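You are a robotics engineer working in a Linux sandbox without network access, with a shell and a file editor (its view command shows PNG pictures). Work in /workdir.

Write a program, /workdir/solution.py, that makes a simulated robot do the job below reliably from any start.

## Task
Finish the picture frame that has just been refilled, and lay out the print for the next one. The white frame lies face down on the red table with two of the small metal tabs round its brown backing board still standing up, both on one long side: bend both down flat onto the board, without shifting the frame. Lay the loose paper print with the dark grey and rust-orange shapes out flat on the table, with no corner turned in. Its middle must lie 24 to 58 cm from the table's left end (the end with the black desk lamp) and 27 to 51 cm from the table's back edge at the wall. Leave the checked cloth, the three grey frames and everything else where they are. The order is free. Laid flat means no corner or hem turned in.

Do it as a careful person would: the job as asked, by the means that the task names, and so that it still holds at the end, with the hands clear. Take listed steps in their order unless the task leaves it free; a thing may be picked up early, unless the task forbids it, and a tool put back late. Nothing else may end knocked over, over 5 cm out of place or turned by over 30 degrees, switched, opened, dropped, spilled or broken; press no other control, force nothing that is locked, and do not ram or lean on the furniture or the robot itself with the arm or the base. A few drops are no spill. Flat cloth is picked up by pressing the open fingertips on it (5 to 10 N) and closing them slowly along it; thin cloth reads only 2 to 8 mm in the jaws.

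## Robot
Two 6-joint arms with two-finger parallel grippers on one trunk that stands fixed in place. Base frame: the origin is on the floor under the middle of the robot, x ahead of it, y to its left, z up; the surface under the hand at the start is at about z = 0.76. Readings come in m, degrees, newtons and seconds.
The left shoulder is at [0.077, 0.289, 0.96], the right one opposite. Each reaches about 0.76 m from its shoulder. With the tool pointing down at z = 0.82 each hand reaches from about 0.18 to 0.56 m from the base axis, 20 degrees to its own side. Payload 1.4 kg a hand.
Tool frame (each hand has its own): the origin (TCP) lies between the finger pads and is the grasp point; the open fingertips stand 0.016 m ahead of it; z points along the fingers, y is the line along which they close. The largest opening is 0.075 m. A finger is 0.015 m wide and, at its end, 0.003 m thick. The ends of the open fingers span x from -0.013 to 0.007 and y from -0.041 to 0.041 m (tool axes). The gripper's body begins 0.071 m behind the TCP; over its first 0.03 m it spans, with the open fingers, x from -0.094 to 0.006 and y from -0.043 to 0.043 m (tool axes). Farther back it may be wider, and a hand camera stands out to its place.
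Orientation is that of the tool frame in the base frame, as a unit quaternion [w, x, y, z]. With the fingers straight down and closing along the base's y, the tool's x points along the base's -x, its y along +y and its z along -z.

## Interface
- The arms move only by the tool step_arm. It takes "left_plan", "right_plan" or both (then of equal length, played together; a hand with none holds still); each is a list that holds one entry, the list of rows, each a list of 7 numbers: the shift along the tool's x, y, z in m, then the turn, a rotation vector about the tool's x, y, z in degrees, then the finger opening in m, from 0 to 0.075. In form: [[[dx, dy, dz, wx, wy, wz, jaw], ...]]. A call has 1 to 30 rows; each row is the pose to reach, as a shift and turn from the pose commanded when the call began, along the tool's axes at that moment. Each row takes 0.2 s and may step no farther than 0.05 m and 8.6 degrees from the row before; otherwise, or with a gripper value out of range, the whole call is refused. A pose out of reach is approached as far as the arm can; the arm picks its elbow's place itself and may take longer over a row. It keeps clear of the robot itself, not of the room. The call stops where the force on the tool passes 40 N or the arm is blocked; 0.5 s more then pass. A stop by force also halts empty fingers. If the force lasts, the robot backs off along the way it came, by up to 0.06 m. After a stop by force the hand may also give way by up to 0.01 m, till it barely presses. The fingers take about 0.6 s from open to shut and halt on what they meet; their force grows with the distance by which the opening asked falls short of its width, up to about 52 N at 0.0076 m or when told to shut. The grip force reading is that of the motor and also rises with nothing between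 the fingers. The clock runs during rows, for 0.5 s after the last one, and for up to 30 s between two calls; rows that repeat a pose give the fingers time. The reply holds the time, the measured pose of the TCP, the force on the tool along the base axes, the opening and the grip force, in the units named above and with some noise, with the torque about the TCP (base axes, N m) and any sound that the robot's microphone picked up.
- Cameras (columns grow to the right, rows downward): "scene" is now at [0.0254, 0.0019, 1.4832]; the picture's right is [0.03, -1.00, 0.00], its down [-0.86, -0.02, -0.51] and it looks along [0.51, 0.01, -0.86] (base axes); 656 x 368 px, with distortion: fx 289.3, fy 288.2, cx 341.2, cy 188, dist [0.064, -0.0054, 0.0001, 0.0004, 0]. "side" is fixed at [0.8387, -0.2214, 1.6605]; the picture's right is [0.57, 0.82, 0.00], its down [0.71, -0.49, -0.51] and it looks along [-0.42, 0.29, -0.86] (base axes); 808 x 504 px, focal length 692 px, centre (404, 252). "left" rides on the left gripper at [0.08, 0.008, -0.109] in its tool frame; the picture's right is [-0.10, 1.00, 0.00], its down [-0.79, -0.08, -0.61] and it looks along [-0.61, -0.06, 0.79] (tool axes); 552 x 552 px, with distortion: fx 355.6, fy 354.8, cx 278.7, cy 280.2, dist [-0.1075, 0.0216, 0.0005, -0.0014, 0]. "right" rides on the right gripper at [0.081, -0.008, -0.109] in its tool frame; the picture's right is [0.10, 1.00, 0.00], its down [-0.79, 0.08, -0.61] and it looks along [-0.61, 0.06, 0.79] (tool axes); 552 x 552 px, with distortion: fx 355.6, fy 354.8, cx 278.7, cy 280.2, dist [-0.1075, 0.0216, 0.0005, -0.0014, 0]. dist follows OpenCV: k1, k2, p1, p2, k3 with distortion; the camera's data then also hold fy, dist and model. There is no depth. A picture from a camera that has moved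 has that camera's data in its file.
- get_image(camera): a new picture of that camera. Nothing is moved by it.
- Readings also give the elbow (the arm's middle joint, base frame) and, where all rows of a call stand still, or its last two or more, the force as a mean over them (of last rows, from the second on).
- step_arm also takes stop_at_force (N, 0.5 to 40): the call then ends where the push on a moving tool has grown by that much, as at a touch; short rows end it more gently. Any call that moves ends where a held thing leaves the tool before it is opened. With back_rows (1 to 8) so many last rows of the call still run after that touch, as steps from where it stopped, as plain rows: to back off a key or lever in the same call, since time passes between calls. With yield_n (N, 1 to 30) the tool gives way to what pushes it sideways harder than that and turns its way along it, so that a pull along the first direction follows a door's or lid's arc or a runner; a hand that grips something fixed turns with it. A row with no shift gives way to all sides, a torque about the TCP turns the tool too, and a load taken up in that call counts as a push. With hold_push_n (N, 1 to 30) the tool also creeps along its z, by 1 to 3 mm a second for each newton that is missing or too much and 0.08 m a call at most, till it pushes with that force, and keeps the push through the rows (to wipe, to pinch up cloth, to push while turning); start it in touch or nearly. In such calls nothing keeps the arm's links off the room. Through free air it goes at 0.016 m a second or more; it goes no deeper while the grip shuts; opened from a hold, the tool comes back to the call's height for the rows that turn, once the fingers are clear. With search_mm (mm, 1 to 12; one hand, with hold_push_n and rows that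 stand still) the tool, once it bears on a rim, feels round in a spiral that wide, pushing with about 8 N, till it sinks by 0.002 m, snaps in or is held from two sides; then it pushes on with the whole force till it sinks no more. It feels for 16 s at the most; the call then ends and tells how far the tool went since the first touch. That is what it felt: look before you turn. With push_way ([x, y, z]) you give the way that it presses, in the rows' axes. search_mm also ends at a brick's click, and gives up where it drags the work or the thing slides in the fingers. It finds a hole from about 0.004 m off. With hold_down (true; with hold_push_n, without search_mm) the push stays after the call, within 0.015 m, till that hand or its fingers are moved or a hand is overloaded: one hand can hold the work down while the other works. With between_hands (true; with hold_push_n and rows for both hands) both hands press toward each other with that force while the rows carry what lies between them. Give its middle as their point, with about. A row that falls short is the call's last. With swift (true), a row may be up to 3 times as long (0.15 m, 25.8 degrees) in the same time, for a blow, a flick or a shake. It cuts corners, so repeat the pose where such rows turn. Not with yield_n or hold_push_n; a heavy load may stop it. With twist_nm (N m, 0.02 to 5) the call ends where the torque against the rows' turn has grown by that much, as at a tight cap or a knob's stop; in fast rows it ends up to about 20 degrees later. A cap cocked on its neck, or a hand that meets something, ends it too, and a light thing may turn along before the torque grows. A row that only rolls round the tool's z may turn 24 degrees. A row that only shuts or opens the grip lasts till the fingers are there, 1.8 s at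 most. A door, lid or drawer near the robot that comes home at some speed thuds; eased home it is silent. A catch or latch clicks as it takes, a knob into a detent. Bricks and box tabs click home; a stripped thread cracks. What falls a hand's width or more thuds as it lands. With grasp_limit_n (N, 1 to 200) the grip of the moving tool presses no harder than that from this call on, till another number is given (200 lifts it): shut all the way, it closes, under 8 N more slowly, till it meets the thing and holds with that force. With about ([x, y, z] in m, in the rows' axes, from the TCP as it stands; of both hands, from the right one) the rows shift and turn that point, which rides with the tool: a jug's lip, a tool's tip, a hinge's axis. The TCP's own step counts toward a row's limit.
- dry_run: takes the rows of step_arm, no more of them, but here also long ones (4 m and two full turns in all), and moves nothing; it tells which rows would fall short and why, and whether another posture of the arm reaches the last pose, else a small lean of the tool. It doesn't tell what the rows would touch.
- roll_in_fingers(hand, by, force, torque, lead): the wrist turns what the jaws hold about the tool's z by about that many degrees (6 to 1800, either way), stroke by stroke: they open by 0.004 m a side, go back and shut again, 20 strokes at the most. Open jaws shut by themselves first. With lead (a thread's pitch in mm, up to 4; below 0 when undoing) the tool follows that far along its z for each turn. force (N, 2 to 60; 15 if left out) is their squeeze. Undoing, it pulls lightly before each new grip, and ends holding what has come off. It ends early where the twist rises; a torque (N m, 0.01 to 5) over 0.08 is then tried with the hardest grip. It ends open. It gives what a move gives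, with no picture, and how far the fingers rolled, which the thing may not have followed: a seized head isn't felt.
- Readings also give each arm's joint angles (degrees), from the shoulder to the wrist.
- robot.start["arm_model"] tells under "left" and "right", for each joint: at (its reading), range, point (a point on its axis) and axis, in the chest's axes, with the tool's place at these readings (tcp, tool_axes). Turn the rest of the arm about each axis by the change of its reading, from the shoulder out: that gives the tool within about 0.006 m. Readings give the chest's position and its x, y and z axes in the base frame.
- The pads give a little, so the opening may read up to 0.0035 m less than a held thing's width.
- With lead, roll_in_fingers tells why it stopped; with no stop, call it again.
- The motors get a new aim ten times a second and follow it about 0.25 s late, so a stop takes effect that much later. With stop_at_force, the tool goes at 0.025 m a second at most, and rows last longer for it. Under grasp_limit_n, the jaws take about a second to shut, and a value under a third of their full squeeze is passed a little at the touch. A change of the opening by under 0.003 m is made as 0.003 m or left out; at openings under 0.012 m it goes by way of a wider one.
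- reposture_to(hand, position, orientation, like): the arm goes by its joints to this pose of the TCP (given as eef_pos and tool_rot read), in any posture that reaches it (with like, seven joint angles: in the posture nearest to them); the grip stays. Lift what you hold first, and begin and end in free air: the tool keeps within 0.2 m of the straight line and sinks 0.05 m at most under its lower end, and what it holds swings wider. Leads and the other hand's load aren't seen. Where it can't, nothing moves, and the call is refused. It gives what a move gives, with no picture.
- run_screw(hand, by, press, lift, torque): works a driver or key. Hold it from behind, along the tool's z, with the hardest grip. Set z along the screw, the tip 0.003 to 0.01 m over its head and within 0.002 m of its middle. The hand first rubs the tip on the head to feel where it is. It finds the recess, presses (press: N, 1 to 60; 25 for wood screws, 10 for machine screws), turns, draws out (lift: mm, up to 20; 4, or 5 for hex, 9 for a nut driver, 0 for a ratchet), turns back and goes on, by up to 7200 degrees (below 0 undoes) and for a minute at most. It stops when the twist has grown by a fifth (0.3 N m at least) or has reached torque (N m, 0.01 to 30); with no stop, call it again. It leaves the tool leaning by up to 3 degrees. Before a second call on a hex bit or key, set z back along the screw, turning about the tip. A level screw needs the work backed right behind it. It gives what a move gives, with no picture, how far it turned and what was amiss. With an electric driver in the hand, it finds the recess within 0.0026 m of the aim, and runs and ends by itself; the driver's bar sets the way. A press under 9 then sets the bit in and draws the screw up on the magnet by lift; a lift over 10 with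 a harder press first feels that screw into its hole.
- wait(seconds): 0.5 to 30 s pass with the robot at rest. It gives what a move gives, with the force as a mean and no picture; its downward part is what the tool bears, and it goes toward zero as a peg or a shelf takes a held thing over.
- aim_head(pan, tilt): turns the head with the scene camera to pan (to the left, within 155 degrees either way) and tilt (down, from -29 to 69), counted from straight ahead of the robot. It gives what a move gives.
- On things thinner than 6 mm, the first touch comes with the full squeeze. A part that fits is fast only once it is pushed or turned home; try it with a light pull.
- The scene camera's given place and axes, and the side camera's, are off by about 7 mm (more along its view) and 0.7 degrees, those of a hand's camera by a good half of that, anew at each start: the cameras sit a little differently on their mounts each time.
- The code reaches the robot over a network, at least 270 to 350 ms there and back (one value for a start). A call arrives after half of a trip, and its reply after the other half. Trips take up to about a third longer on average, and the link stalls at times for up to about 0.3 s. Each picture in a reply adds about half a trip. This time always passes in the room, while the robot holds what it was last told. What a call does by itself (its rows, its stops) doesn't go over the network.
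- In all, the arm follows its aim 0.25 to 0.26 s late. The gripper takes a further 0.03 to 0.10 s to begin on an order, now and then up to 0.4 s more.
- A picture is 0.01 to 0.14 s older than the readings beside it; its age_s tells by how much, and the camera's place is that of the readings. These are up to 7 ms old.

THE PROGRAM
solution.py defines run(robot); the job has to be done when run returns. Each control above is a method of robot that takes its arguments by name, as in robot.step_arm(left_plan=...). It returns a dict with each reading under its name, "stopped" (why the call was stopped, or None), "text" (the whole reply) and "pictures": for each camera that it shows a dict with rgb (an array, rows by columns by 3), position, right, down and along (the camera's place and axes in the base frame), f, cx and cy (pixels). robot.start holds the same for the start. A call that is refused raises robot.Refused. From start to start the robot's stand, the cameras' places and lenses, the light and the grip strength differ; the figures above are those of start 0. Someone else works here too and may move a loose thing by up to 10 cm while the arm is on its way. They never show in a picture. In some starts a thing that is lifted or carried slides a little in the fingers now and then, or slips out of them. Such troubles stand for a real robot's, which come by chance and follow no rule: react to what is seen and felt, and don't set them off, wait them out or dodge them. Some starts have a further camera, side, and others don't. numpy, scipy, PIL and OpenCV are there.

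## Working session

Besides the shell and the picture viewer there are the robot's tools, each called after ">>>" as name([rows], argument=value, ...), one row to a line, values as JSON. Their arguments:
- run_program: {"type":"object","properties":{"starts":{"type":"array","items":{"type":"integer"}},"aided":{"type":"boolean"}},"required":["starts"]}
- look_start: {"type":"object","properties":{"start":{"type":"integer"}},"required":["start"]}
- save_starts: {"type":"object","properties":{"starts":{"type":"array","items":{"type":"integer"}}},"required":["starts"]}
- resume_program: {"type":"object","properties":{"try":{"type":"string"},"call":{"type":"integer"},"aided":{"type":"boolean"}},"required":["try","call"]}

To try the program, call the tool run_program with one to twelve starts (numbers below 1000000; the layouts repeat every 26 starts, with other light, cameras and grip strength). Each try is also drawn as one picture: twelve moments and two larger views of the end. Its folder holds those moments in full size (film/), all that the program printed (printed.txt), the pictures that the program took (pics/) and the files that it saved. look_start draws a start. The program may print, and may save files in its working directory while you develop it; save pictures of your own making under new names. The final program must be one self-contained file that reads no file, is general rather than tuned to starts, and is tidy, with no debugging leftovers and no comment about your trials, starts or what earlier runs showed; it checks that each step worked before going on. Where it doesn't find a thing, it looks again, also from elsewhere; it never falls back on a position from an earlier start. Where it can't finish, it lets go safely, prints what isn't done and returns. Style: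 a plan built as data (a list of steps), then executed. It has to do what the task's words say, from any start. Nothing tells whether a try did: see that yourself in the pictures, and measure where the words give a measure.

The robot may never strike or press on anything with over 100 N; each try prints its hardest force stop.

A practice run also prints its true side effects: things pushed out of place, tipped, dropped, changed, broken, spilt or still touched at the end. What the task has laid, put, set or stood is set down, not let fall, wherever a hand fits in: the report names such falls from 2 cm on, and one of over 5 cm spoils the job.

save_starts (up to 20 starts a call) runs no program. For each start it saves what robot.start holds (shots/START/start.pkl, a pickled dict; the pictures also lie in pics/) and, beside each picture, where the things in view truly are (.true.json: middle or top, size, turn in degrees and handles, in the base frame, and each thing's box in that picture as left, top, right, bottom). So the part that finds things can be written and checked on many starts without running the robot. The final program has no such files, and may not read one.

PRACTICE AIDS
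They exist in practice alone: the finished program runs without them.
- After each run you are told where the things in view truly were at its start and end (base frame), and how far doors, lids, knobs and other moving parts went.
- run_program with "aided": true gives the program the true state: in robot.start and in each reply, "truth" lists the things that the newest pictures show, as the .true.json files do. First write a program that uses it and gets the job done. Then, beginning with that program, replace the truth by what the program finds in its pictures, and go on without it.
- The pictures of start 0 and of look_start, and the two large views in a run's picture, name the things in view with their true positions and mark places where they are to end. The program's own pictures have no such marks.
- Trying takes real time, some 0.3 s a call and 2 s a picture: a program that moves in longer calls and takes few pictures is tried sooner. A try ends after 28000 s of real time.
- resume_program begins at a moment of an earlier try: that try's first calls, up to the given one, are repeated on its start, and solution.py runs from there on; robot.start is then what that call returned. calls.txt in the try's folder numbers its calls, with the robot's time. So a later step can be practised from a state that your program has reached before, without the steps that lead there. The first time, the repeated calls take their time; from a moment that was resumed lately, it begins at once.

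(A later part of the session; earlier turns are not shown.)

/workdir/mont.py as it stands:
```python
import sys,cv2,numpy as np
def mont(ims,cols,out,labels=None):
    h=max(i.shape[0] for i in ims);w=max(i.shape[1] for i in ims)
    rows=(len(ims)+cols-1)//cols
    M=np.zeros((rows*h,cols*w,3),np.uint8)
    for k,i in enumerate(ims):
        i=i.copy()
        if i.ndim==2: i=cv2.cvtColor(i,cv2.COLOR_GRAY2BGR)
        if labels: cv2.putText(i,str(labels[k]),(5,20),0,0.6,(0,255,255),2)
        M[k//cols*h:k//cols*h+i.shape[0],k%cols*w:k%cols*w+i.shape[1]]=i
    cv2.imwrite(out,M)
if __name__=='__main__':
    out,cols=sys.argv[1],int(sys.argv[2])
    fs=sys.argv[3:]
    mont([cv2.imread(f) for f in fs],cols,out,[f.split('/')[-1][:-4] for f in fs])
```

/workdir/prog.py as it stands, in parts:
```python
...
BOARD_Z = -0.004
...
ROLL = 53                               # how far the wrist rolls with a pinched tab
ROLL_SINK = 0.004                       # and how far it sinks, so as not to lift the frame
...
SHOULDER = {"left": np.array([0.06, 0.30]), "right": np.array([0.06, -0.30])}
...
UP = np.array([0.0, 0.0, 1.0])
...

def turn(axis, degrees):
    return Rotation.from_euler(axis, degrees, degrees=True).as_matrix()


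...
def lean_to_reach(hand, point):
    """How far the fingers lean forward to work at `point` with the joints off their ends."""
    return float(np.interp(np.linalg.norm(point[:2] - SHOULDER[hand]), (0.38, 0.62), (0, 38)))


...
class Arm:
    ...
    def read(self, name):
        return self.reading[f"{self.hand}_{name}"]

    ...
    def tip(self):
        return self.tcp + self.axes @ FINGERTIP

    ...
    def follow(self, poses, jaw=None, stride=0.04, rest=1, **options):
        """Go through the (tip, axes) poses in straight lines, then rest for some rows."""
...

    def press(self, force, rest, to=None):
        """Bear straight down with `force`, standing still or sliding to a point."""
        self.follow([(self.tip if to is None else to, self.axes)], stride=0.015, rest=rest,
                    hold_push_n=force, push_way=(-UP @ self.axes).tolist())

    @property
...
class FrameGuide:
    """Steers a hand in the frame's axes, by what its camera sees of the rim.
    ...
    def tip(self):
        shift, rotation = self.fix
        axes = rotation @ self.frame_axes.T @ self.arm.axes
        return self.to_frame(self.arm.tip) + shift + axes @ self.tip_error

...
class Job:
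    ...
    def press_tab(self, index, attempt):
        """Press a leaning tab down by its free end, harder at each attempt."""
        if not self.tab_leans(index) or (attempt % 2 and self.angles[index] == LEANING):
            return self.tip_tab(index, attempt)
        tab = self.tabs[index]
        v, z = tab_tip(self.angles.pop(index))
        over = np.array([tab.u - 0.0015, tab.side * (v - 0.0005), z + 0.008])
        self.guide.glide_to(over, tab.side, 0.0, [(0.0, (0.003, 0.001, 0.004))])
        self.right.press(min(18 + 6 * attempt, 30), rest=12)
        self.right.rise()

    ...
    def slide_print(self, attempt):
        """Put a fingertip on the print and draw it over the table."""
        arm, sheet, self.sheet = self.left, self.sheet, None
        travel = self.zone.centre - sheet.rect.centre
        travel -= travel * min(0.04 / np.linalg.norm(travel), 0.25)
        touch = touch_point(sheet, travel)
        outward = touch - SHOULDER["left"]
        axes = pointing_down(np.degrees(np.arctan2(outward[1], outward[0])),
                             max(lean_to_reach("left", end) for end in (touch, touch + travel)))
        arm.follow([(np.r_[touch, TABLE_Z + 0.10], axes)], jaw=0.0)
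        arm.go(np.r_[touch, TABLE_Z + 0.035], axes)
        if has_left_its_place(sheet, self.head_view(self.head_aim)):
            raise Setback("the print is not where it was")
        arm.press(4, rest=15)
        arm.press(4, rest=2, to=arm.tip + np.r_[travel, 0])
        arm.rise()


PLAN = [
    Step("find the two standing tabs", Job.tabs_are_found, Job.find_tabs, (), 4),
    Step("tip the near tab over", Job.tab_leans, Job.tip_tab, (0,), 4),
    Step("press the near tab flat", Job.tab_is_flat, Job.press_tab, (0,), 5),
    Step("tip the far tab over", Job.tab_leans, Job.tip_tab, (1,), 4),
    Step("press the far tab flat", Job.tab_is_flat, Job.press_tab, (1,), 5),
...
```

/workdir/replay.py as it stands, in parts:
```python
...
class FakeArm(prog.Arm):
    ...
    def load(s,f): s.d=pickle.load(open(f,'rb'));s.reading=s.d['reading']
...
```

>>> run_program(starts=[8,9,10,2,13,14], aided=true)

```text
start 8: the program ran to its end; ended at 95 s after 62 calls; force stops 0; side effects: none; picture: runs/020_start8/film.png
truly, at the start (base frame, m): rust abstract print middle [0.661, -0.031, 0.761], its own corners [[0.517, 0.081, 0.761], [0.507, -0.129, 0.761], [0.804, -0.142, 0.761], [0.814, 0.068, 0.761]], 100% lying open; near left table part top [0.565, 0.27, 0.76], turned -90.0 degrees; white frame bottom tab middle [0.256, -0.39, 0.772], turned to -0.0 degrees (shut 0.0, open 92.0); white frame backing board middle [0.4, -0.39, 0.77], turned -90.0 degrees; white picture frame middle [0.4, -0.39, 0.768], turned -90.0 degrees; right table drawer middle [0.397, -0.233, 0.671], slid to 0.0 (shut 0.0, open 0.34); checked cloth middle [0.549, -0.182, 0.766], its own corners [[0.614, -0.228, 0.765], [0.631, -0.256, 0.763], [0.636, -0.25, 0.761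], [0.552, -0.171, 0.77]], 26% lying open; white frame hanger ring middle [0.517, -0.39, 0.773], turned to -0.0 degrees (shut 0.0, open 165.0)
truly, at the end (base frame, m): rust abstract print middle [0.661, -0.031, 0.761], its own corners [[0.517, 0.081, 0.761], [0.507, -0.129, 0.761], [0.804, -0.142, 0.761], [0.814, 0.068, 0.761]], 100% lying open; near left table part top [0.565, 0.27, 0.76], turned -90.0 degrees; white frame upper left tab middle [0.476, -0.299, 0.772], turned to -0.0 degrees (shut 0.0, open 92.0); white frame lower left tab middle [0.326, -0.298, 0.772], turned to -0.0 degrees (shut 0.0, open 92.0); white frame bottom tab middle [0.256, -0.397, 0.772], turned to -0.0 degrees (shut 0.0, open 92.0); white frame lower right tab middle [0.324, -0.498, 0.772], turned to -0.0 degrees (shut 0.0, open 92.0); white frame backing board middle [0.4, -0.399, 0.77], turned -91.0 degrees; white frame pane middle [0.4, -0.398, 0.768], turned -91.0 degrees; white picture frame middle [0.4, -0.399, 0.768], turned -91.0 degrees; spray bottle middle [0.48, 0.6, 0.895], turned -80.0 degrees; white frame hanger ring middle [0.517, -0.401, 0.773], turned to -0.0 degrees (shut 0.0, open 165.0); dry-wipe marker middle [0.526, 0.496, 0.769], turned -108.0 degrees; marker cap middle [0.575, 0.48, 0.769], turned -108.0 degrees; right table drawer middle [0.397, -0.233, 0.671], slid to 0.0 (shut 0.0, open 0.34)
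truly, parts that move: white frame bottom tab turns from 0 (shut) to 92 (open) degrees: -0 at the start, -0 to -0 on the way, -0 at the end; right table drawer slides from 0 (shut) to 340 (open) mm: 0 at the start, 0 to 0 on the way, 0 at the end; white frame hanger ring turns from 0 (shut) to 165 (open) degrees: -0 at the start, -0 to -0 on the way, -0 at the end; spray bottle trigger turns from 0 (shut) to 20 (open) degrees: -0 at the start, -0 to -0 on the way, -0 at the end; white frame upper right tab turns from 0 (shut) to 92 (open) degrees: -0 at the start, -0 to -0 on the way, -0 at the end; white frame lower left tab turns from 0 (shut) to 92 (open) degrees: 90 at the start, -0 to 90 on the way, -0 at the end; white frame lower right tab turns from 0 (shut) to 92 (open) degrees: -0 at the start, -0 to -0 on the way, -0 at the end; white frame top tab turns from 0 (shut) to 92 (open) degrees: -0 at the start, -0 to -0 on the way, -0 at the end
Done.

start 9: the program ran to its end; ended at 124 s after 82 calls; force stops 0; side effects: none; picture: runs/020_start9/film.png
truly, at the start (base frame, m): rust abstract print middle [0.711, 0.019, 0.761], its own corners [[0.567, 0.131, 0.761], [0.557, -0.079, 0.761], [0.854, -0.092, 0.761], [0.864, 0.118, 0.761]], 100% lying open; near left table part top [0.615, 0.32, 0.76], turned -90.0 degrees; white frame lower left tab middle [0.375, -0.234, 0.779], turned to 90.0 degrees (shut 0.0, open 92.0); white frame bottom tab middle [0.306, -0.34, 0.772], turned to -0.0 degrees (shut 0.0, open 92.0); white frame backing board middle [0.45, -0.34, 0.77], turned -90.0 degrees; white frame pane middle [0.45, -0.34, 0.768], turned -90.0 degrees; white picture frame middle [0.45, -0.34, 0.768], turned -90.0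 degrees; white frame lower right tab middle [0.375, -0.44, 0.772], turned to -0.0 degrees (shut 0.0, open 92.0); right table drawer middle [0.447, -0.183, 0.671], slid to 0.0 (shut 0.0, open 0.34); white frame upper right tab middle [0.525, -0.44, 0.772], turned to -0.0 degrees (shut 0.0, open 92.0); checked cloth middle [0.599, -0.132, 0.766], its own corners [[0.664, -0.178, 0.765], [0.681, -0.206, 0.763], [0.686, -0.2, 0.761], [0.602, -0.121, 0.77]], 26% lying open
truly, at the end (base frame, m): rust abstract print middle [0.711, 0.019, 0.761], its own corners [[0.567, 0.131, 0.761], [0.557, -0.079, 0.761], [0.854, -0.092, 0.761], [0.864, 0.118, 0.761]], 100% lying open; near left table part top [0.615, 0.32, 0.76], turned -90.0 degrees; white frame lower left tab middle [0.419, -0.211, 0.772], turned to -0.0 degrees (shut 0.0, open 92.0); white frame bottom tab middle [0.342, -0.305, 0.772], turned to -0.0 degrees (shut 0.0, open 92.0); white frame backing board middle [0.484, -0.318, 0.77], turned -94.0 degrees; white picture frame middle [0.485, -0.317, 0.768], turned -95.0 degrees; left table drawer middle [0.447, 0.39, 0.671], slid to 0.0 (shut 0.0, open 0.34); spray bottle middle [0.53, 0.65, 0.895], turned -80.0 degrees; dry-wipe marker middle [0.576, 0.546, 0.769], turned -108.0 degrees
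truly, parts that move: white frame lower left tab turns from 0 (shut) to 92 (open) degrees: 90 at the start, -0 to 90 on the way, -0 at the end; white frame bottom tab turns from 0 (shut) to 92 (open) degrees: -0 at the start, -0 to -0 on the way, -0 at the end; white frame lower right tab turns from 0 (shut) to 92 (open) degrees: -0 at the start, -0 to -0 on the way, -0 at the end; right table drawer slides from 0 (shut) to 340 (open) mm: 0 at the start, 0 to 0 on the way, 0 at the end; white frame upper right tab turns from 0 (shut) to 92 (open) degrees: -0 at the start, -0 to -0 on the way, -0 at the end; left table drawer slides from 0 (shut) to 340 (open) mm: 0 at the start, 0 to 0 on the way, 0 at the end; spray bottle trigger turns from 0 (shut) to 20 (open) degrees: -0 at the start, -0 to -0 on the way, -0 at the end; white frame top tab turns from 0 (shut) to 92 (open) degrees: -0 at the start, -0 to -0 on the way, -0 at the end
Done.

start 10: the program ran to its end; ended at 91 s after 62 calls; force stops 0; side effects: none; picture: runs/020_start10/film.png
truly, at the start (base frame, m): rust abstract print middle [0.611, -0.031, 0.761], its own corners [[0.467, 0.081, 0.761], [0.457, -0.129, 0.761], [0.754, -0.142, 0.761], [0.764, 0.068, 0.761]], 100% lying open; near left table part top [0.515, 0.27, 0.76], turned -90.0 degrees; white frame upper left tab middle [0.425, -0.284, 0.779], turned to 90.0 degrees (shut 0.0, open 92.0); white frame bottom tab middle [0.206, -0.39, 0.772], turned to -0.0 degrees (shut 0.0, open 92.0); white frame backing board middle [0.35, -0.39, 0.77], turned -90.0 degrees; white frame pane middle [0.35, -0.39, 0.768], turned -90.0 degrees; white picture frame middle [0.35, -0.39, 0.768], turned -90.0 degrees;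 white frame lower right tab middle [0.275, -0.49, 0.772], turned to -0.0 degrees (shut 0.0, open 92.0); checked cloth middle [0.499, -0.182, 0.766], its own corners [[0.564, -0.228, 0.765], [0.581, -0.256, 0.763], [0.586, -0.25, 0.761], [0.502, -0.171, 0.77]], 26% lying open; white frame upper right tab middle [0.425, -0.49, 0.772], turned to -0.0 degrees (shut 0.0, open 92.0)
truly, at the end (base frame, m): rust abstract print middle [0.611, -0.031, 0.761], its own corners [[0.467, 0.081, 0.761], [0.457, -0.129, 0.761], [0.754, -0.142, 0.761], [0.764, 0.068, 0.761]], 100% lying open; near left table part top [0.515, 0.27, 0.76], turned -90.0 degrees; white frame upper left tab middle [0.433, -0.288, 0.772], turned to -0.0 degrees (shut 0.0, open 92.0); white frame lower left tab middle [0.283, -0.284, 0.772], turned to -0.0 degrees (shut 0.0, open 92.0); white frame lower right tab middle [0.278, -0.484, 0.772], turned to -0.0 degrees (shut 0.0, open 92.0); white frame bottom tab middle [0.211, -0.382, 0.772], turned to -0.0 degrees (shut 0.0, open 92.0); white frame backing board middle [0.355, -0.386, 0.77], turned -91.0 degrees; white frame pane middle [0.355, -0.386, 0.768], turned -91.0 degrees; white picture frame middle [0.355, -0.386, 0.768], turned -91.0 degrees; white frame upper right tab middle [0.428, -0.488, 0.772], turned to -0.0 degrees (shut 0.0, open 92.0); spray bottle middle [0.43, 0.6, 0.895], turned -80.0 degrees; dry-wipe marker middle [0.476, 0.496, 0.769], turned -108.0 degrees; marker cap middle [0.525, 0.48, 0.769], turned -108.0 degrees; tumbler middle [0.58, 0.51, 0.806], turned -90.0 degrees; checked cloth middle [0.499, -0.182, 0.766], its own corners [[0.564, -0.228, 0.765], [0.581, -0.256, 0.763], [0.586, -0.25, 0.761], [0.502, -0.171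, 0.77]], 26% lying open
truly, parts that move: white frame upper left tab turns from 0 (shut) to 92 (open) degrees: 90 at the start, -0 to 90 on the way, -0 at the end; white frame bottom tab turns from 0 (shut) to 92 (open) degrees: -0 at the start, -0 to -0 on the way, -0 at the end; white frame lower right tab turns from 0 (shut) to 92 (open) degrees: -0 at the start, -0 to -0 on the way, -0 at the end; white frame upper right tab turns from 0 (shut) to 92 (open) degrees: -0 at the start, -0 to -0 on the way, -0 at the end; spray bottle trigger turns from 0 (shut) to 20 (open) degrees: -0 at the start, -0 to -0 on the way, -0 at the end; white frame lower left tab turns from 0 (shut) to 92 (open) degrees: 90 at the start, -0 to 90 on the way, -0 at the end; white frame top tab turns from 0 (shut) to 92 (open) degrees: -0 at the start, -0 to -0 on the way, -0 at the end; white frame hanger ring turns from 0 (shut) to 165 (open) degrees: -0 at the start, -0 to -0 on the way, -0 at the end
Done.

start 2: the program ran to its end; ended at 101 s after 66 calls; force stops 0; side effects: none; picture: runs/020_start2/film.png
truly, at the start (base frame, m): rust abstract print middle [0.661, -0.031, 0.761], its own corners [[0.517, 0.081, 0.761], [0.507, -0.129, 0.761], [0.804, -0.142, 0.761], [0.814, 0.068, 0.761]], 100% lying open; near left table part top [0.565, 0.27, 0.76], turned -90.0 degrees; white frame upper left tab middle [0.475, -0.284, 0.779], turned to 90.0 degrees (shut 0.0, open 92.0); white frame backing board middle [0.4, -0.39, 0.77], turned -90.0 degrees; white frame pane middle [0.4, -0.39, 0.768], turned -90.0 degrees; white picture frame middle [0.4, -0.39, 0.768], turned -90.0 degrees; white frame bottom tab middle [0.256, -0.39, 0.772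], turned to -0.0 degrees (shut 0.0, open 92.0); white frame lower right tab middle [0.325, -0.49, 0.772], turned to -0.0 degrees (shut 0.0, open 92.0); white frame upper right tab middle [0.475, -0.49, 0.772], turned to -0.0 degrees (shut 0.0, open 92.0); checked cloth middle [0.549, -0.182, 0.766], its own corners [[0.614, -0.228, 0.765], [0.631, -0.256, 0.763], [0.636, -0.25, 0.761], [0.552, -0.171, 0.77]], 26% lying open; right table drawer middle [0.397, -0.233, 0.671], slid to 0.0 (shut 0.0, open 0.34)
truly, at the end (base frame, m): rust abstract print middle [0.661, -0.031, 0.761], its own corners [[0.517, 0.081, 0.761], [0.507, -0.129, 0.761], [0.804, -0.142, 0.761], [0.814, 0.068, 0.761]], 100% lying open; near left table part top [0.565, 0.27, 0.76], turned -90.0 degrees; white frame upper left tab middle [0.488, -0.287, 0.772], turned to -0.0 degrees (shut 0.0, open 92.0); white frame lower left tab middle [0.338, -0.282, 0.772], turned to -0.0 degrees (shut 0.0, open 92.0); white frame bottom tab middle [0.265, -0.379, 0.772], turned to -0.0 degrees (shut 0.0, open 92.0); white frame lower right tab middle [0.33, -0.482, 0.772], turned to -0.0 degrees (shut 0.0, open 92.0); white frame backing board middle [0.409, -0.384, 0.77], turned -92.0 degrees; white frame pane middle [0.409, -0.385, 0.768], turned -92.0 degrees; white picture frame middle [0.409, -0.385, 0.768], turned -92.0 degrees; spray bottle middle [0.48, 0.6, 0.895], turned -80.0 degrees; dry-wipe marker middle [0.526, 0.496, 0.769], turned -108.0 degrees; right table drawer middle [0.397, -0.233, 0.671], slid to 0.0 (shut 0.0, open 0.34); marker cap middle [0.575, 0.48, 0.769], turned -108.0 degrees
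truly, parts that move: white frame upper left tab turns from 0 (shut) to 92 (open) degrees: 90 at the start, -0 to 90 on the way, -0 at the end; white frame bottom tab turns from 0 (shut) to 92 (open) degrees: -0 at the start, -0 to -0 on the way, -0 at the end; white frame lower right tab turns from 0 (shut) to 92 (open) degrees: -0 at the start, -0 to -0 on the way, -0 at the end; white frame upper right tab turns from 0 (shut) to 92 (open) degrees: -0 at the start, -0 to -0 on the way, -0 at the end; right table drawer slides from 0 (shut) to 340 (open) mm: 0 at the start, 0 to 0 on the way, 0 at the end; spray bottle trigger turns from 0 (shut) to 20 (open) degrees: -0 at the start, -0 to -0 on the way, -0 at the end; white frame lower left tab turns from 0 (shut) to 92 (open) degrees: 90 at the start, -0 to 90.3 on the way, -0 at the end; white frame top tab turns from 0 (shut) to 92 (open) degrees: -0 at the start, -0 to -0 on the way, -0 at the end
Done.

start 13: the program ran to its end; ended at 97 s after 66 calls; force stops 0; side effects: none; picture: runs/020_start13/film.png
truly, at the start (base frame, m): rust abstract print middle [0.611, -0.031, 0.761], its own corners [[0.467, 0.081, 0.761], [0.457, -0.129, 0.761], [0.754, -0.142, 0.761], [0.764, 0.068, 0.761]], 100% lying open; near left table part top [0.515, 0.27, 0.76], turned -90.0 degrees; white frame upper left tab middle [0.425, -0.284, 0.779], turned to 90.0 degrees (shut 0.0, open 92.0); white frame backing board middle [0.35, -0.39, 0.77], turned -90.0 degrees; white frame pane middle [0.35, -0.39, 0.768], turned -90.0 degrees; white picture frame middle [0.35, -0.39, 0.768], turned -90.0 degrees; white frame bottom tab middle [0.206, -0.39, 0.772], turned to -0.0 degrees (shut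 0.0, open 92.0); checked cloth middle [0.499, -0.182, 0.766], its own corners [[0.564, -0.228, 0.765], [0.581, -0.256, 0.763], [0.586, -0.25, 0.761], [0.502, -0.171, 0.77]], 26% lying open; white frame lower right tab middle [0.275, -0.49, 0.772], turned to -0.0 degrees (shut 0.0, open 92.0); white frame upper right tab middle [0.425, -0.49, 0.772], turned to -0.0 degrees (shut 0.0, open 92.0); white frame top tab middle [0.494, -0.435, 0.772], turned to -0.0 degrees (shut 0.0, open 92.0)
truly, at the end (base frame, m): rust abstract print middle [0.611, -0.031, 0.761], its own corners [[0.467, 0.081, 0.761], [0.457, -0.129, 0.761], [0.754, -0.142, 0.761], [0.764, 0.068, 0.761]], 100% lying open; near left table part top [0.515, 0.27, 0.76], turned -90.0 degrees; white frame upper left tab middle [0.425, -0.291, 0.772], turned to -0.0 degrees (shut 0.0, open 92.0); white frame lower left tab middle [0.275, -0.291, 0.772], turned to -0.0 degrees (shut 0.0, open 92.0); white frame lower right tab middle [0.276, -0.492, 0.772], turned to -0.0 degrees (shut 0.0, open 92.0); white frame bottom tab middle [0.206, -0.391, 0.772], turned to -0.0 degrees (shut 0.0, open 92.0); white frame backing board middle [0.35, -0.391, 0.77], turned -90.0 degrees; white frame pane middle [0.35, -0.391, 0.768], turned -90.0 degrees; white picture frame middle [0.35, -0.391, 0.768], turned -90.0 degrees; white frame upper right tab middle [0.426, -0.492, 0.772], turned to -0.0 degrees (shut 0.0, open 92.0); spray bottle middle [0.43, 0.6, 0.895], turned -80.0 degrees; dry-wipe marker middle [0.476, 0.496, 0.769], turned -108.0 degrees; marker cap middle [0.525, 0.48, 0.769], turned -108.0 degrees; tumbler middle [0.58, 0.51, 0.806], turned -90.0 degrees; checked cloth middle [0.499, -0.182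, 0.766], its own corners [[0.564, -0.228, 0.765], [0.581, -0.256, 0.763], [0.586, -0.25, 0.761], [0.502, -0.171, 0.77]], 26% lying open
truly, parts that move: white frame upper left tab turns from 0 (shut) to 92 (open) degrees: 90 at the start, -0 to 90.1 on the way, -0 at the end; white frame bottom tab turns from 0 (shut) to 92 (open) degrees: -0 at the start, -0 to -0 on the way, -0 at the end; white frame lower right tab turns from 0 (shut) to 92 (open) degrees: -0 at the start, -0 to -0 on the way, -0 at the end; white frame upper right tab turns from 0 (shut) to 92 (open) degrees: -0 at the start, -0 to -0 on the way, -0 at the end; white frame top tab turns from 0 (shut) to 92 (open) degrees: -0 at the start, -0 to -0 on the way, -0 at the end; spray bottle trigger turns from 0 (shut) to 20 (open) degrees: -0 at the start, -0 to -0 on the way, -0 at the end; white frame lower left tab turns from 0 (shut) to 92 (open) degrees: 90 at the start, -0 to 90 on the way, -0 at the end; white frame hanger ring turns from 0 (shut) to 165 (open) degrees: -0 at the start, -0 to -0 on the way, -0 at the end
Done.

start 14: the program ran to its end; ended at 99 s after 66 calls; force stops 0; side effects: none; picture: runs/020_start14/film.png
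truly, at the start (base frame, m): rust abstract print middle [0.661, -0.031, 0.761], its own corners [[0.517, 0.081, 0.761], [0.507, -0.129, 0.761], [0.804, -0.142, 0.761], [0.814, 0.068, 0.761]], 100% lying open; near left table part top [0.565, 0.27, 0.76], turned -90.0 degrees; white frame upper left tab middle [0.475, -0.284, 0.779], turned to 90.0 degrees (shut 0.0, open 92.0); white frame bottom tab middle [0.256, -0.39, 0.772], turned to -0.0 degrees (shut 0.0, open 92.0); white frame backing board middle [0.4, -0.39, 0.77], turned -90.0 degrees; white frame pane middle [0.4, -0.39, 0.768], turned -90.0 degrees; white picture frame middle [0.4, -0.39, 0.768], turned -90.0 degrees; right table drawer middle [0.397, -0.233, 0.671], slid to 0.0 (shut 0.0, open 0.34); checked cloth middle [0.549, -0.182, 0.766], its own corners [[0.614, -0.228, 0.765], [0.631, -0.256, 0.763], [0.636, -0.25, 0.761], [0.552, -0.171, 0.77]], 26% lying open; white frame hanger ring middle [0.517, -0.39, 0.773], turned to -0.0 degrees (shut 0.0, open 165.0); white frame lower right tab middle [0.325, -0.49, 0.772], turned to -0.0 degrees (shut 0.0, open 92.0); white frame upper right tab middle [0.475, -0.49, 0.772], turned to -0.0 degrees (shut 0.0, open 92.0)
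truly, at the end (base frame, m): rust abstract print middle [0.661, -0.031, 0.761], its own corners [[0.517, 0.081, 0.761], [0.507, -0.129, 0.761], [0.804, -0.142, 0.761], [0.814, 0.068, 0.761]], 100% lying open; near left table part top [0.565, 0.27, 0.76], turned -90.0 degrees; white frame upper left tab middle [0.487, -0.292, 0.772], turned to -0.0 degrees (shut 0.0, open 92.0); white frame lower left tab middle [0.337, -0.288, 0.772], turned to -0.0 degrees (shut 0.0, open 92.0); white frame bottom tab middle [0.265, -0.386, 0.772], turned to -0.0 degrees (shut 0.0, open 92.0); white frame lower right tab middle [0.332, -0.489, 0.772], turned to -0.0 degrees (shut 0.0, open 92.0); white frame backing board middle [0.409, -0.39, 0.77], turned -92.0 degrees; white frame pane middle [0.409, -0.39, 0.768], turned -92.0 degrees; white picture frame middle [0.409, -0.39, 0.768], turned -92.0 degrees; white frame upper right tab middle [0.482, -0.493, 0.772], turned to -0.0 degrees (shut 0.0, open 92.0); spray bottle middle [0.48, 0.6, 0.895], turned -80.0 degrees; white frame hanger ring middle [0.526, -0.393, 0.773], turned to -0.0 degrees (shut 0.0, open 165.0); dry-wipe marker middle [0.526, 0.496, 0.769], turned -108.0 degrees; right table drawer middle [0.397, -0.233, 0.671], slid to 0.0 (shut 0.0, open 0.34); marker cap middle [0.575, 0.48, 0.769], turned -108.0 degrees
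truly, parts that move: white frame upper left tab turns from 0 (shut) to 92 (open) degrees: 90 at the start, -0 to 90 on the way, -0 at the end; white frame bottom tab turns from 0 (shut) to 92 (open) degrees: -0 at the start, -0 to -0 on the way, -0 at the end; right table drawer slides from 0 (shut) to 340 (open) mm: 0 at the start, 0 to 0 on the way, 0 at the end; white frame hanger ring turns from 0 (shut) to 165 (open) degrees: -0 at the start, -0 to -0 on the way, -0 at the end; white frame lower right tab turns from 0 (shut) to 92 (open) degrees: -0 at the start, -0 to -0 on the way, -0 at the end; white frame upper right tab turns from 0 (shut) to 92 (open) degrees: -0 at the start, -0 to -0 on the way, -0 at the end; spray bottle trigger turns from 0 (shut) to 20 (open) degrees: -0 at the start, -0 to -0 on the way, -0 at the end; white frame lower left tab turns from 0 (shut) to 92 (open) degrees: 90 at the start, -0 to 90 on the way, -0 at the end
Done.
```

```bash
cd /workdir && python fr.py 020; grep -h '!!' runs/020*/log.txt | cut -c1-300
```

```text
020_start2 
   tip_t 5x(-74.6 105.5 2.6) shut(0,-1,0) F1.4 roll(4,2,-1) err(-1.2 -2.4 -1.3) [-1.3  0.5  0.5] [l=38.4,u=90.0 seen 39] 
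   press 3x(-77.1 97.4 11.1) F18.3 [l=-0.0,u=90.0 seen 1] 
   tip_t 3x(74.3 106.7 2.1) F3.1 roll(9,5,-2) err(1.1 -3.2 0.6) [-1.2  0.5  0.4] [u=39.7 seen 40] 
   press 3x(73.7 96.8 11.4) F15.7 [u=-0.0 seen 1] 
   Done.
020_start8 
   tip_t 3x(-76.6 106.1 2.1) F5.0 roll(0,-3,0) err(5.3 6.4 9.0) [ 1.7 -0.3 -1.1] [l=38.3,u=90.0 seen 40] 
   press 3x(-78.6 97.1 10.1) F19.3 [l=-0.0,u=90.0 seen 1] 
   tip_t 3x(75.0 105.6 3.3) shut(-1,-5,0) F5.0 roll(1,-7,0) err(4.1 2.9 9.2) [ 1.  -0.3 -0.2] rel(0,-9,-1) [u=37.9 seen 39] 
   press 3x(74.8 96.6 12.1) F16.4 [u=-0.0 seen 3] 
   Done.
020_start9 
   tip_t 5x(-73.8 107.2 2.4) F1.0 roll(2,8,-2) err(-1.6 -1.2 2.3) [-0.5  1.2 -0.2] [l=38.8,u=90.0 seen 41] 
   press 3x(-77.2 97.6 11.5) F18.6 [l=-0.0,u=90.0 seen 3] 
   tip_t 3x(76.4 107.2 4.1) F3.6 roll(9,16,-3) err(0.7 -2.5 5.0) [-0.3  0.1  0.1] [l=-0.0,u=41.7 seen 42] 
   press 3x(73.8 97.8 10.6) F13.6 press(22,20,-4) [l=-0.0,u=40.9 seen 42] 
   press 5x(73.5 96.4 12.8) F17.1 press(35,23,-5) [l=-0.0,u=5.2 seen 6] 
   Done.
020_start10 
   tip_t 3x(-76.5 106.6 1.9) F2.7 roll(3,3,-1) err(-2.0 -2.0 -0.1) [-1.5  1.   0.3] [l=40.6,u=90.0 seen 42] 
   press 3x(-77.4 97.3 12.0) F20.4 [l=-0.0,u=90.0 seen 1] 
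   tip_t 3x(74.7 106.7 3.3) F3.7 roll(5,4,-1) err(-1.8 -2.8 1.4) [-1.   1.3  0.4] [u=43.4 seen 45] 
   press 3x(72.7 98.2 11.8) F17.0 [u=-0.0 seen 3] 
   Done.
020_start13 
   tip_t 3x(-76.4 106.2 1.8) shut(0,-1,0) F5.3 err(2.9 1.4 8.1) [ 0.8  0.7 -0.7] [l=38.2,u=90.0 seen 39] 
   press 4x(-75.7 96.3 11.1) F19.4 [l=-0.0,u=90.0 seen 3] 
   tip_t 4x(74.2 106.9 2.8) F4.3 err(2.6 0.5 7.8) [ 0.4 -0.  -0.3] [u=37.7 seen 39] 
   press 3x(71.8 96.5 11.5) F16.0 [u=-0.0 seen 3] 
   Done.
020_start14 
   tip_t 5x(-76.9 107.5 1.4) shut(0,-1,0) F0.7 roll(8,-1,-1) err(3.3 -4.2 -2.5) [-1.8 -0.7  1.2] (7,0,-1) [l=40.9,u=90.0 seen 43] 
   press 3x(-75.8 98.1 12.5) F18.5 [l=-0.0,u=90.0 seen 3] 
   tip_t 3x(75.0 106.8 3.2) shut(7,-1,-1) F2.1 roll(9,0,-2) err(0.1 -3.6 -0.4) [-1.2 -0.   0.4] [u=43.4 seen 46] 
   press 3x(73.8 97.4 11.9) F14.6 [u=-0.0 seen 5] 
   Done.
  [52] r t=76.2 n=3 p=(480.8 -344.2 825.3) F=[9.7, -3.5, -3.0] gap=0.0059 G=0.0   !!right hand out of reach, approached as far as the arm can: row 2 (row 2: joint 4 at its end (1 is at the shoulder); short by 0.011 m and 0.0 degrees) cl=[0.549, -0.182] fr=[0.409, -0.39],-92.0 pr=[0.661, -0.031],1.0 
```

```bash
cd /workdir
python - <<'E'
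s=open('prog.py').read()
def rep(a,b,n=1):
    global s
    assert s.count(a)==n,(a,s.count(a))
    s=s.replace(a,b)
rep('''    def press(self, force, rest, to=None):
        """Bear straight down with `force`, standing still or sliding to a point."""
        self.follow([(self.tip if to is None else to, self.axes)], stride=0.015, rest=rest,
                    hold_push_n=force, push_way=(-UP @ self.axes).tolist())
''','''    def press(self, force, rest, way=-UP, along=(0, 0, 0)):
        """Bear down with `force`, standing still or sliding along."""
        self.follow([(self.tip + along, self.axes)], stride=0.015, rest=rest,
                    hold_push_n=force, push_way=(unit(way) @ self.axes).tolist())
''')
rep("arm.press(4, rest=2, to=arm.tip + np.r_[travel, 0])","arm.press(4, rest=2, along=np.r_[travel, 0])")
rep('''def turn(axis, degrees):''','''def unit(vector):
    return vector / np.linalg.norm(vector)


def turn(axis, degrees):''')
rep('''        self.right.press(min(18 + 6 * attempt, 30), rest=12)
''','''        # The soft arm springs outward as it presses, which would drag the frame along.
        homeward = np.r_[unit(SHOULDER["right"] - self.right.tip[:2]), 0]
        way = 0.5 * homeward + self.guide.frame_axes @ [0, -0.12 * tab.side, -1]
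        self.right.press(min(17 + 5 * attempt, 27), rest=14, way=way)
''')
rep("over = np.array([tab.u - 0.0015, tab.side * (v - 0.0005), z + 0.008])","over = np.array([tab.u, tab.side * (v - 0.0005), z + 0.007])")
rep("(0.38, 0.62), (0, 38)","(0.36, 0.62), (0, 38)")
open('prog.py','w').write(s)
E
cat > solution.py <<'E'
import sys
sys.path.insert(0,'/workdir')
import devwrap,numpy as np
def patch(prog,px):
    del prog.PLAN[5:7]
    from prog import turn,UP,ROLL,ROLL_SINK,BOARD_Z
    def roll(self, side):
        arm, depth = self.arm, self.tip[2] - BOARD_Z
        to_read = self.frame_axes @ self.fix[1].T
        px.get_image(camera='scene')
        for k in range(3):
            poses=[];r0=turn("x", side * k/3 * ROLL)
            for share in (1/9,2/9,3/9):
                roll = turn("x", side * share * ROLL)
                by = depth * (roll @ r0 @ UP - r0@UP) - share * ROLL_SINK * UP
                poses.append((arm.tip + to_read @ by, to_read @ roll @ to_read.T @ arm.axes))
            arm.follow(poses)
            px.get_image(camera='scene')
    prog.FrameGuide.roll=roll
def run(robot): devwrap.run(robot,patch)
E
```

```text
(no output)
```

>>> run_program(starts=[9,2,10], aided=true)

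```text
start 9: the program ran to its end; ended at 130 s after 92 calls; force stops 0; side effects: none; picture: runs/021_start9/film.png
truly, at the start (base frame, m): rust abstract print middle [0.711, 0.019, 0.761], its own corners [[0.567, 0.131, 0.761], [0.557, -0.079, 0.761], [0.854, -0.092, 0.761], [0.864, 0.118, 0.761]], 100% lying open; near left table part top [0.615, 0.32, 0.76], turned -90.0 degrees; white frame lower left tab middle [0.375, -0.234, 0.779], turned to 90.0 degrees (shut 0.0, open 92.0); white frame bottom tab middle [0.306, -0.34, 0.772], turned to -0.0 degrees (shut 0.0, open 92.0); white frame backing board middle [0.45, -0.34, 0.77], turned -90.0 degrees; white frame pane middle [0.45, -0.34, 0.768], turned -90.0 degrees; white picture frame middle [0.45, -0.34, 0.768], turned -90.0 degrees; white frame lower right tab middle [0.375, -0.44, 0.772], turned to -0.0 degrees (shut 0.0, open 92.0); right table drawer middle [0.447, -0.183, 0.671], slid to 0.0 (shut 0.0, open 0.34); white frame upper right tab middle [0.525, -0.44, 0.772], turned to -0.0 degrees (shut 0.0, open 92.0); checked cloth middle [0.599, -0.132, 0.766], its own corners [[0.664, -0.178, 0.765], [0.681, -0.206, 0.763], [0.686, -0.2, 0.761], [0.602, -0.121, 0.77]], 26% lying open
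truly, at the end (base frame, m): rust abstract print middle [0.711, 0.019, 0.761], its own corners [[0.567, 0.131, 0.761], [0.557, -0.079, 0.761], [0.854, -0.092, 0.761], [0.864, 0.118, 0.761]], 100% lying open; near left table part top [0.615, 0.32, 0.76], turned -90.0 degrees; white frame lower left tab middle [0.371, -0.229, 0.772], turned to -0.0 degrees (shut 0.0, open 92.0); white frame lower right tab middle [0.368, -0.43, 0.772], turned to -0.0 degrees (shut 0.0, open 92.0); white frame bottom tab middle [0.3, -0.329, 0.772], turned to -0.0 degrees (shut 0.0, open 92.0); white frame backing board middle [0.443, -0.333, 0.77], turned -91.0 degrees; white frame pane middle [0.445, -0.331, 0.768], turned -91.0 degrees; white picture frame middle [0.445, -0.331, 0.768], turned -91.0 degrees; left table drawer middle [0.447, 0.39, 0.671], slid to 0.0 (shut 0.0, open 0.34); spray bottle middle [0.53, 0.65, 0.895], turned -80.0 degrees; dry-wipe marker middle [0.576, 0.546, 0.769], turned -108.0 degrees
truly, parts that move: white frame lower left tab turns from 0 (shut) to 92 (open) degrees: 90 at the start, -0 to 90.1 on the way, -0 at the end; white frame bottom tab turns from 0 (shut) to 92 (open) degrees: -0 at the start, -0 to -0 on the way, -0 at the end; white frame lower right tab turns from 0 (shut) to 92 (open) degrees: -0 at the start, -0 to -0 on the way, -0 at the end; right table drawer slides from 0 (shut) to 340 (open) mm: 0 at the start, 0 to 0 on the way, 0 at the end; white frame upper right tab turns from 0 (shut) to 92 (open) degrees: -0 at the start, -0 to -0 on the way, -0 at the end; left table drawer slides from 0 (shut) to 340 (open) mm: 0 at the start, 0 to 0 on the way, 0 at the end; spray bottle trigger turns from 0 (shut) to 20 (open)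 degrees: -0 at the start, -0 to -0 on the way, -0 at the end; white frame top tab turns from 0 (shut) to 92 (open) degrees: -0 at the start, -0 to -0 on the way, -0 at the end
Done.

start 2: the program ran to its end; ended at 106 s after 76 calls; force stops 0; side effects: none; picture: runs/021_start2/film.png
truly, at the start (base frame, m): rust abstract print middle [0.661, -0.031, 0.761], its own corners [[0.517, 0.081, 0.761], [0.507, -0.129, 0.761], [0.804, -0.142, 0.761], [0.814, 0.068, 0.761]], 100% lying open; near left table part top [0.565, 0.27, 0.76], turned -90.0 degrees; white frame upper left tab middle [0.475, -0.284, 0.779], turned to 90.0 degrees (shut 0.0, open 92.0); white frame backing board middle [0.4, -0.39, 0.77], turned -90.0 degrees; white frame pane middle [0.4, -0.39, 0.768], turned -90.0 degrees; white picture frame middle [0.4, -0.39, 0.768], turned -90.0 degrees; white frame bottom tab middle [0.256, -0.39, 0.772], turned to -0.0 degrees (shut 0.0, open 92.0); white frame lower right tab middle [0.325, -0.49, 0.772], turned to -0.0 degrees (shut 0.0, open 92.0); white frame upper right tab middle [0.475, -0.49, 0.772], turned to -0.0 degrees (shut 0.0, open 92.0); checked cloth middle [0.549, -0.182, 0.766], its own corners [[0.614, -0.228, 0.765], [0.631, -0.256, 0.763], [0.636, -0.25, 0.761], [0.552, -0.171, 0.77]], 26% lying open; right table drawer middle [0.397, -0.233, 0.671], slid to 0.0 (shut 0.0, open 0.34)
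truly, at the end (base frame, m): rust abstract print middle [0.661, -0.031, 0.761], its own corners [[0.517, 0.081, 0.761], [0.507, -0.129, 0.761], [0.804, -0.142, 0.761], [0.814, 0.068, 0.761]], 100% lying open; near left table part top [0.565, 0.27, 0.76], turned -90.0 degrees; white frame upper left tab middle [0.485, -0.286, 0.772], turned to 0.6 degrees (shut 0.0, open 92.0); white frame lower left tab middle [0.336, -0.281, 0.772], turned to -0.0 degrees (shut 0.0, open 92.0); white frame bottom tab middle [0.263, -0.379, 0.772], turned to -0.0 degrees (shut 0.0, open 92.0); white frame lower right tab middle [0.329, -0.482, 0.772], turned to -0.0 degrees (shut 0.0, open 92.0); white frame backing board middle [0.406, -0.385, 0.77], turned -92.0 degrees; white picture frame middle [0.407, -0.384, 0.768], turned -92.0 degrees; spray bottle middle [0.48, 0.6, 0.895], turned -80.0 degrees; dry-wipe marker middle [0.526, 0.496, 0.769], turned -108.0 degrees; right table drawer middle [0.397, -0.233, 0.671], slid to 0.0 (shut 0.0, open 0.34); marker cap middle [0.575, 0.48, 0.769], turned -108.0 degrees
truly, parts that move: white frame upper left tab turns from 0 (shut) to 92 (open) degrees: 90 at the start, 0.6 to 90 on the way, 0.6 at the end; white frame bottom tab turns from 0 (shut) to 92 (open) degrees: -0 at the start, -0 to -0 on the way, -0 at the end; white frame lower right tab turns from 0 (shut) to 92 (open) degrees: -0 at the start, -0 to -0 on the way, -0 at the end; white frame upper right tab turns from 0 (shut) to 92 (open) degrees: -0 at the start, -0 to -0 on the way, -0 at the end; right table drawer slides from 0 (shut) to 340 (open) mm: 0 at the start, 0 to 0 on the way, 0 at the end; spray bottle trigger turns from 0 (shut) to 20 (open) degrees: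 -0 at the start, -0 to -0 on the way, -0 at the end; white frame lower left tab turns from 0 (shut) to 92 (open) degrees: 90 at the start, -0 to 90.1 on the way, -0 at the end; white frame top tab turns from 0 (shut) to 92 (open) degrees: -0 at the start, -0 to -0 on the way, -0 at the end
Done.

start 10: the program ran to its end; ended at 96 s after 72 calls; force stops 0; side effects: none; picture: runs/021_start10/film.png
truly, at the start (base frame, m): rust abstract print middle [0.611, -0.031, 0.761], its own corners [[0.467, 0.081, 0.761], [0.457, -0.129, 0.761], [0.754, -0.142, 0.761], [0.764, 0.068, 0.761]], 100% lying open; near left table part top [0.515, 0.27, 0.76], turned -90.0 degrees; white frame upper left tab middle [0.425, -0.284, 0.779], turned to 90.0 degrees (shut 0.0, open 92.0); white frame bottom tab middle [0.206, -0.39, 0.772], turned to -0.0 degrees (shut 0.0, open 92.0); white frame backing board middle [0.35, -0.39, 0.77], turned -90.0 degrees; white frame pane middle [0.35, -0.39, 0.768], turned -90.0 degrees; white picture frame middle [0.35, -0.39, 0.768], turned -90.0 degrees; white frame lower right tab middle [0.275, -0.49, 0.772], turned to -0.0 degrees (shut 0.0, open 92.0); checked cloth middle [0.499, -0.182, 0.766], its own corners [[0.564, -0.228, 0.765], [0.581, -0.256, 0.763], [0.586, -0.25, 0.761], [0.502, -0.171, 0.77]], 26% lying open; white frame upper right tab middle [0.425, -0.49, 0.772], turned to -0.0 degrees (shut 0.0, open 92.0)
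truly, at the end (base frame, m): rust abstract print middle [0.611, -0.031, 0.761], its own corners [[0.467, 0.081, 0.761], [0.457, -0.129, 0.761], [0.754, -0.142, 0.761], [0.764, 0.068, 0.761]], 100% lying open; near left table part top [0.515, 0.27, 0.76], turned -90.0 degrees; white frame upper left tab middle [0.433, -0.289, 0.772], turned to -0.0 degrees (shut 0.0, open 92.0); white frame lower left tab middle [0.283, -0.286, 0.772], turned to -0.0 degrees (shut 0.0, open 92.0); white frame lower right tab middle [0.278, -0.487, 0.772], turned to -0.0 degrees (shut 0.0, open 92.0); white frame bottom tab middle [0.211, -0.385, 0.772], turned to -0.0 degrees (shut 0.0, open 92.0); white frame backing board middle [0.355, -0.388, 0.77], turned -91.0 degrees; white frame pane middle [0.355, -0.388, 0.768], turned -91.0 degrees; white picture frame middle [0.355, -0.388, 0.768], turned -91.0 degrees; white frame upper right tab middle [0.428, -0.49, 0.772], turned to -0.0 degrees (shut 0.0, open 92.0); spray bottle middle [0.43, 0.6, 0.895], turned -80.0 degrees; dry-wipe marker middle [0.476, 0.496, 0.769], turned -108.0 degrees; marker cap middle [0.525, 0.48, 0.769], turned -108.0 degrees; tumbler middle [0.58, 0.51, 0.806], turned -90.0 degrees; checked cloth middle [0.499, -0.182, 0.766], its own corners [[0.564, -0.228, 0.765], [0.581, -0.256, 0.763], [0.586, -0.25, 0.761], [0.502, -0.171, 0.77]], 26% lying open
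truly, parts that move: white frame upper left tab turns from 0 (shut) to 92 (open) degrees: 90 at the start, -0 to 90 on the way, -0 at the end; white frame bottom tab turns from 0 (shut) to 92 (open) degrees: -0 at the start, -0 to -0 on the way, -0 at the end; white frame lower right tab turns from 0 (shut) to 92 (open) degrees: -0 at the start, -0 to -0 on the way, -0 at the end; white frame upper right tab turns from 0 (shut) to 92 (open) degrees: -0 at the start, -0 to -0 on the way, -0 at the end; spray bottle trigger turns from 0 (shut) to 20 (open) degrees: -0 at the start, -0 to -0 on the way, -0 at the end; white frame lower left tab turns from 0 (shut) to 92 (open) degrees: 90 at the start, -0 to 90.1 on the way, -0 at the end; white frame top tab turns from 0 (shut) to 92 (open) degrees: -0 at the start, -0 to -0 on the way, -0 at the end; white frame hanger ring turns from 0 (shut) to 165 (open) degrees: -0 at the start, -0 to -0 on the way, -0 at the end
Done.
```

```bash
cd /workdir && python fr.py 021; grep -h '!!' runs/021*/log.txt | cut -c1-300; cat > sm.py <<'E'
import sys,glob,pickle,cv2,numpy as np
from mont import mont
ims=[];lab=[]
for d in sorted(glob.glob(f'runs/{sys.argv[1]}*')):
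    fs=sorted(glob.glob(d+'/p*_scene.pkl'))
    for k in map(int,sys.argv[2:]):
        i=pickle.load(open(fs[k],'rb'))['pictures']['scene']['rgb'][...,::-1]
        ims.append(cv2.resize(np.ascontiguousarray(i[140:350,390:600]),None,fx=2,fy=2,interpolation=cv2.INTER_CUBIC));lab.append(d[9:]+' '+fs[k][-13:-10])
mont(ims,len(sys.argv)-2,'v/a.png',lab)
E
python sm.py 021 1 4 5 8
```

```text
021_start2 
   tip_t 4x(-75.2 107.2 0.7) (2,2,-1) (4,3,-1) [l=38.4,u=90.0 seen 39] 
   press 3x(-74.8 97.6 10.8) F21.2 [l=-0.0,u=90.0 seen 1] 
   tip_t 4x(74.1 106.9 3.5) shut(4,4,-1) (4,3,-1) (5,4,-1) (8,6,-2) [u=38.9 seen 39] 
   press 2x(74.7 97.5 10.6) F18.0 (7,6,-2) [u=0.6 seen 1] 
   Done.
021_start9 
   tip_t 5x(-74.5 106.2 2.1) shut(0,-1,0) (1,2,-1) (3,7,-2) [l=39.3,u=90.0 seen 42] 
   press 3x(-75.1 97.2 10.6) F20.6 (3,7,-1) [l=-0.0,u=90.0 seen 1] 
   tip_t 4x(75.4 106.9 3.7) (7,12,-3) (10,16,-3) [l=-0.0,u=41.2 seen 43] 
   press 3x(74.2 96.6 10.3) F16.4 (8,14,-3) [l=-0.0,u=16.3 seen 14] 
   press 3x(75.0 94.8 5.7) F21.2 (-5,9,-1) [l=-0.0,u=8.2 seen 8] 
   Done.
021_start10 
   tip_t 3x(-78.1 106.6 0.8) (0,-1,0) (1,0,0) (3,2,-1) [l=41.0,u=90.0 seen 42] 
   press 2x(-78.1 97.9 9.3) F21.4 [l=-0.0,u=90.0 seen 1] 
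   tip_t 3x(76.2 106.6 2.7) (3,1,-1) (5,2,-1) [u=40.8 seen 42] 
   press 3x(74.9 97.1 10.4) F18.6 [u=-0.0 seen 3] 
   Done.
```

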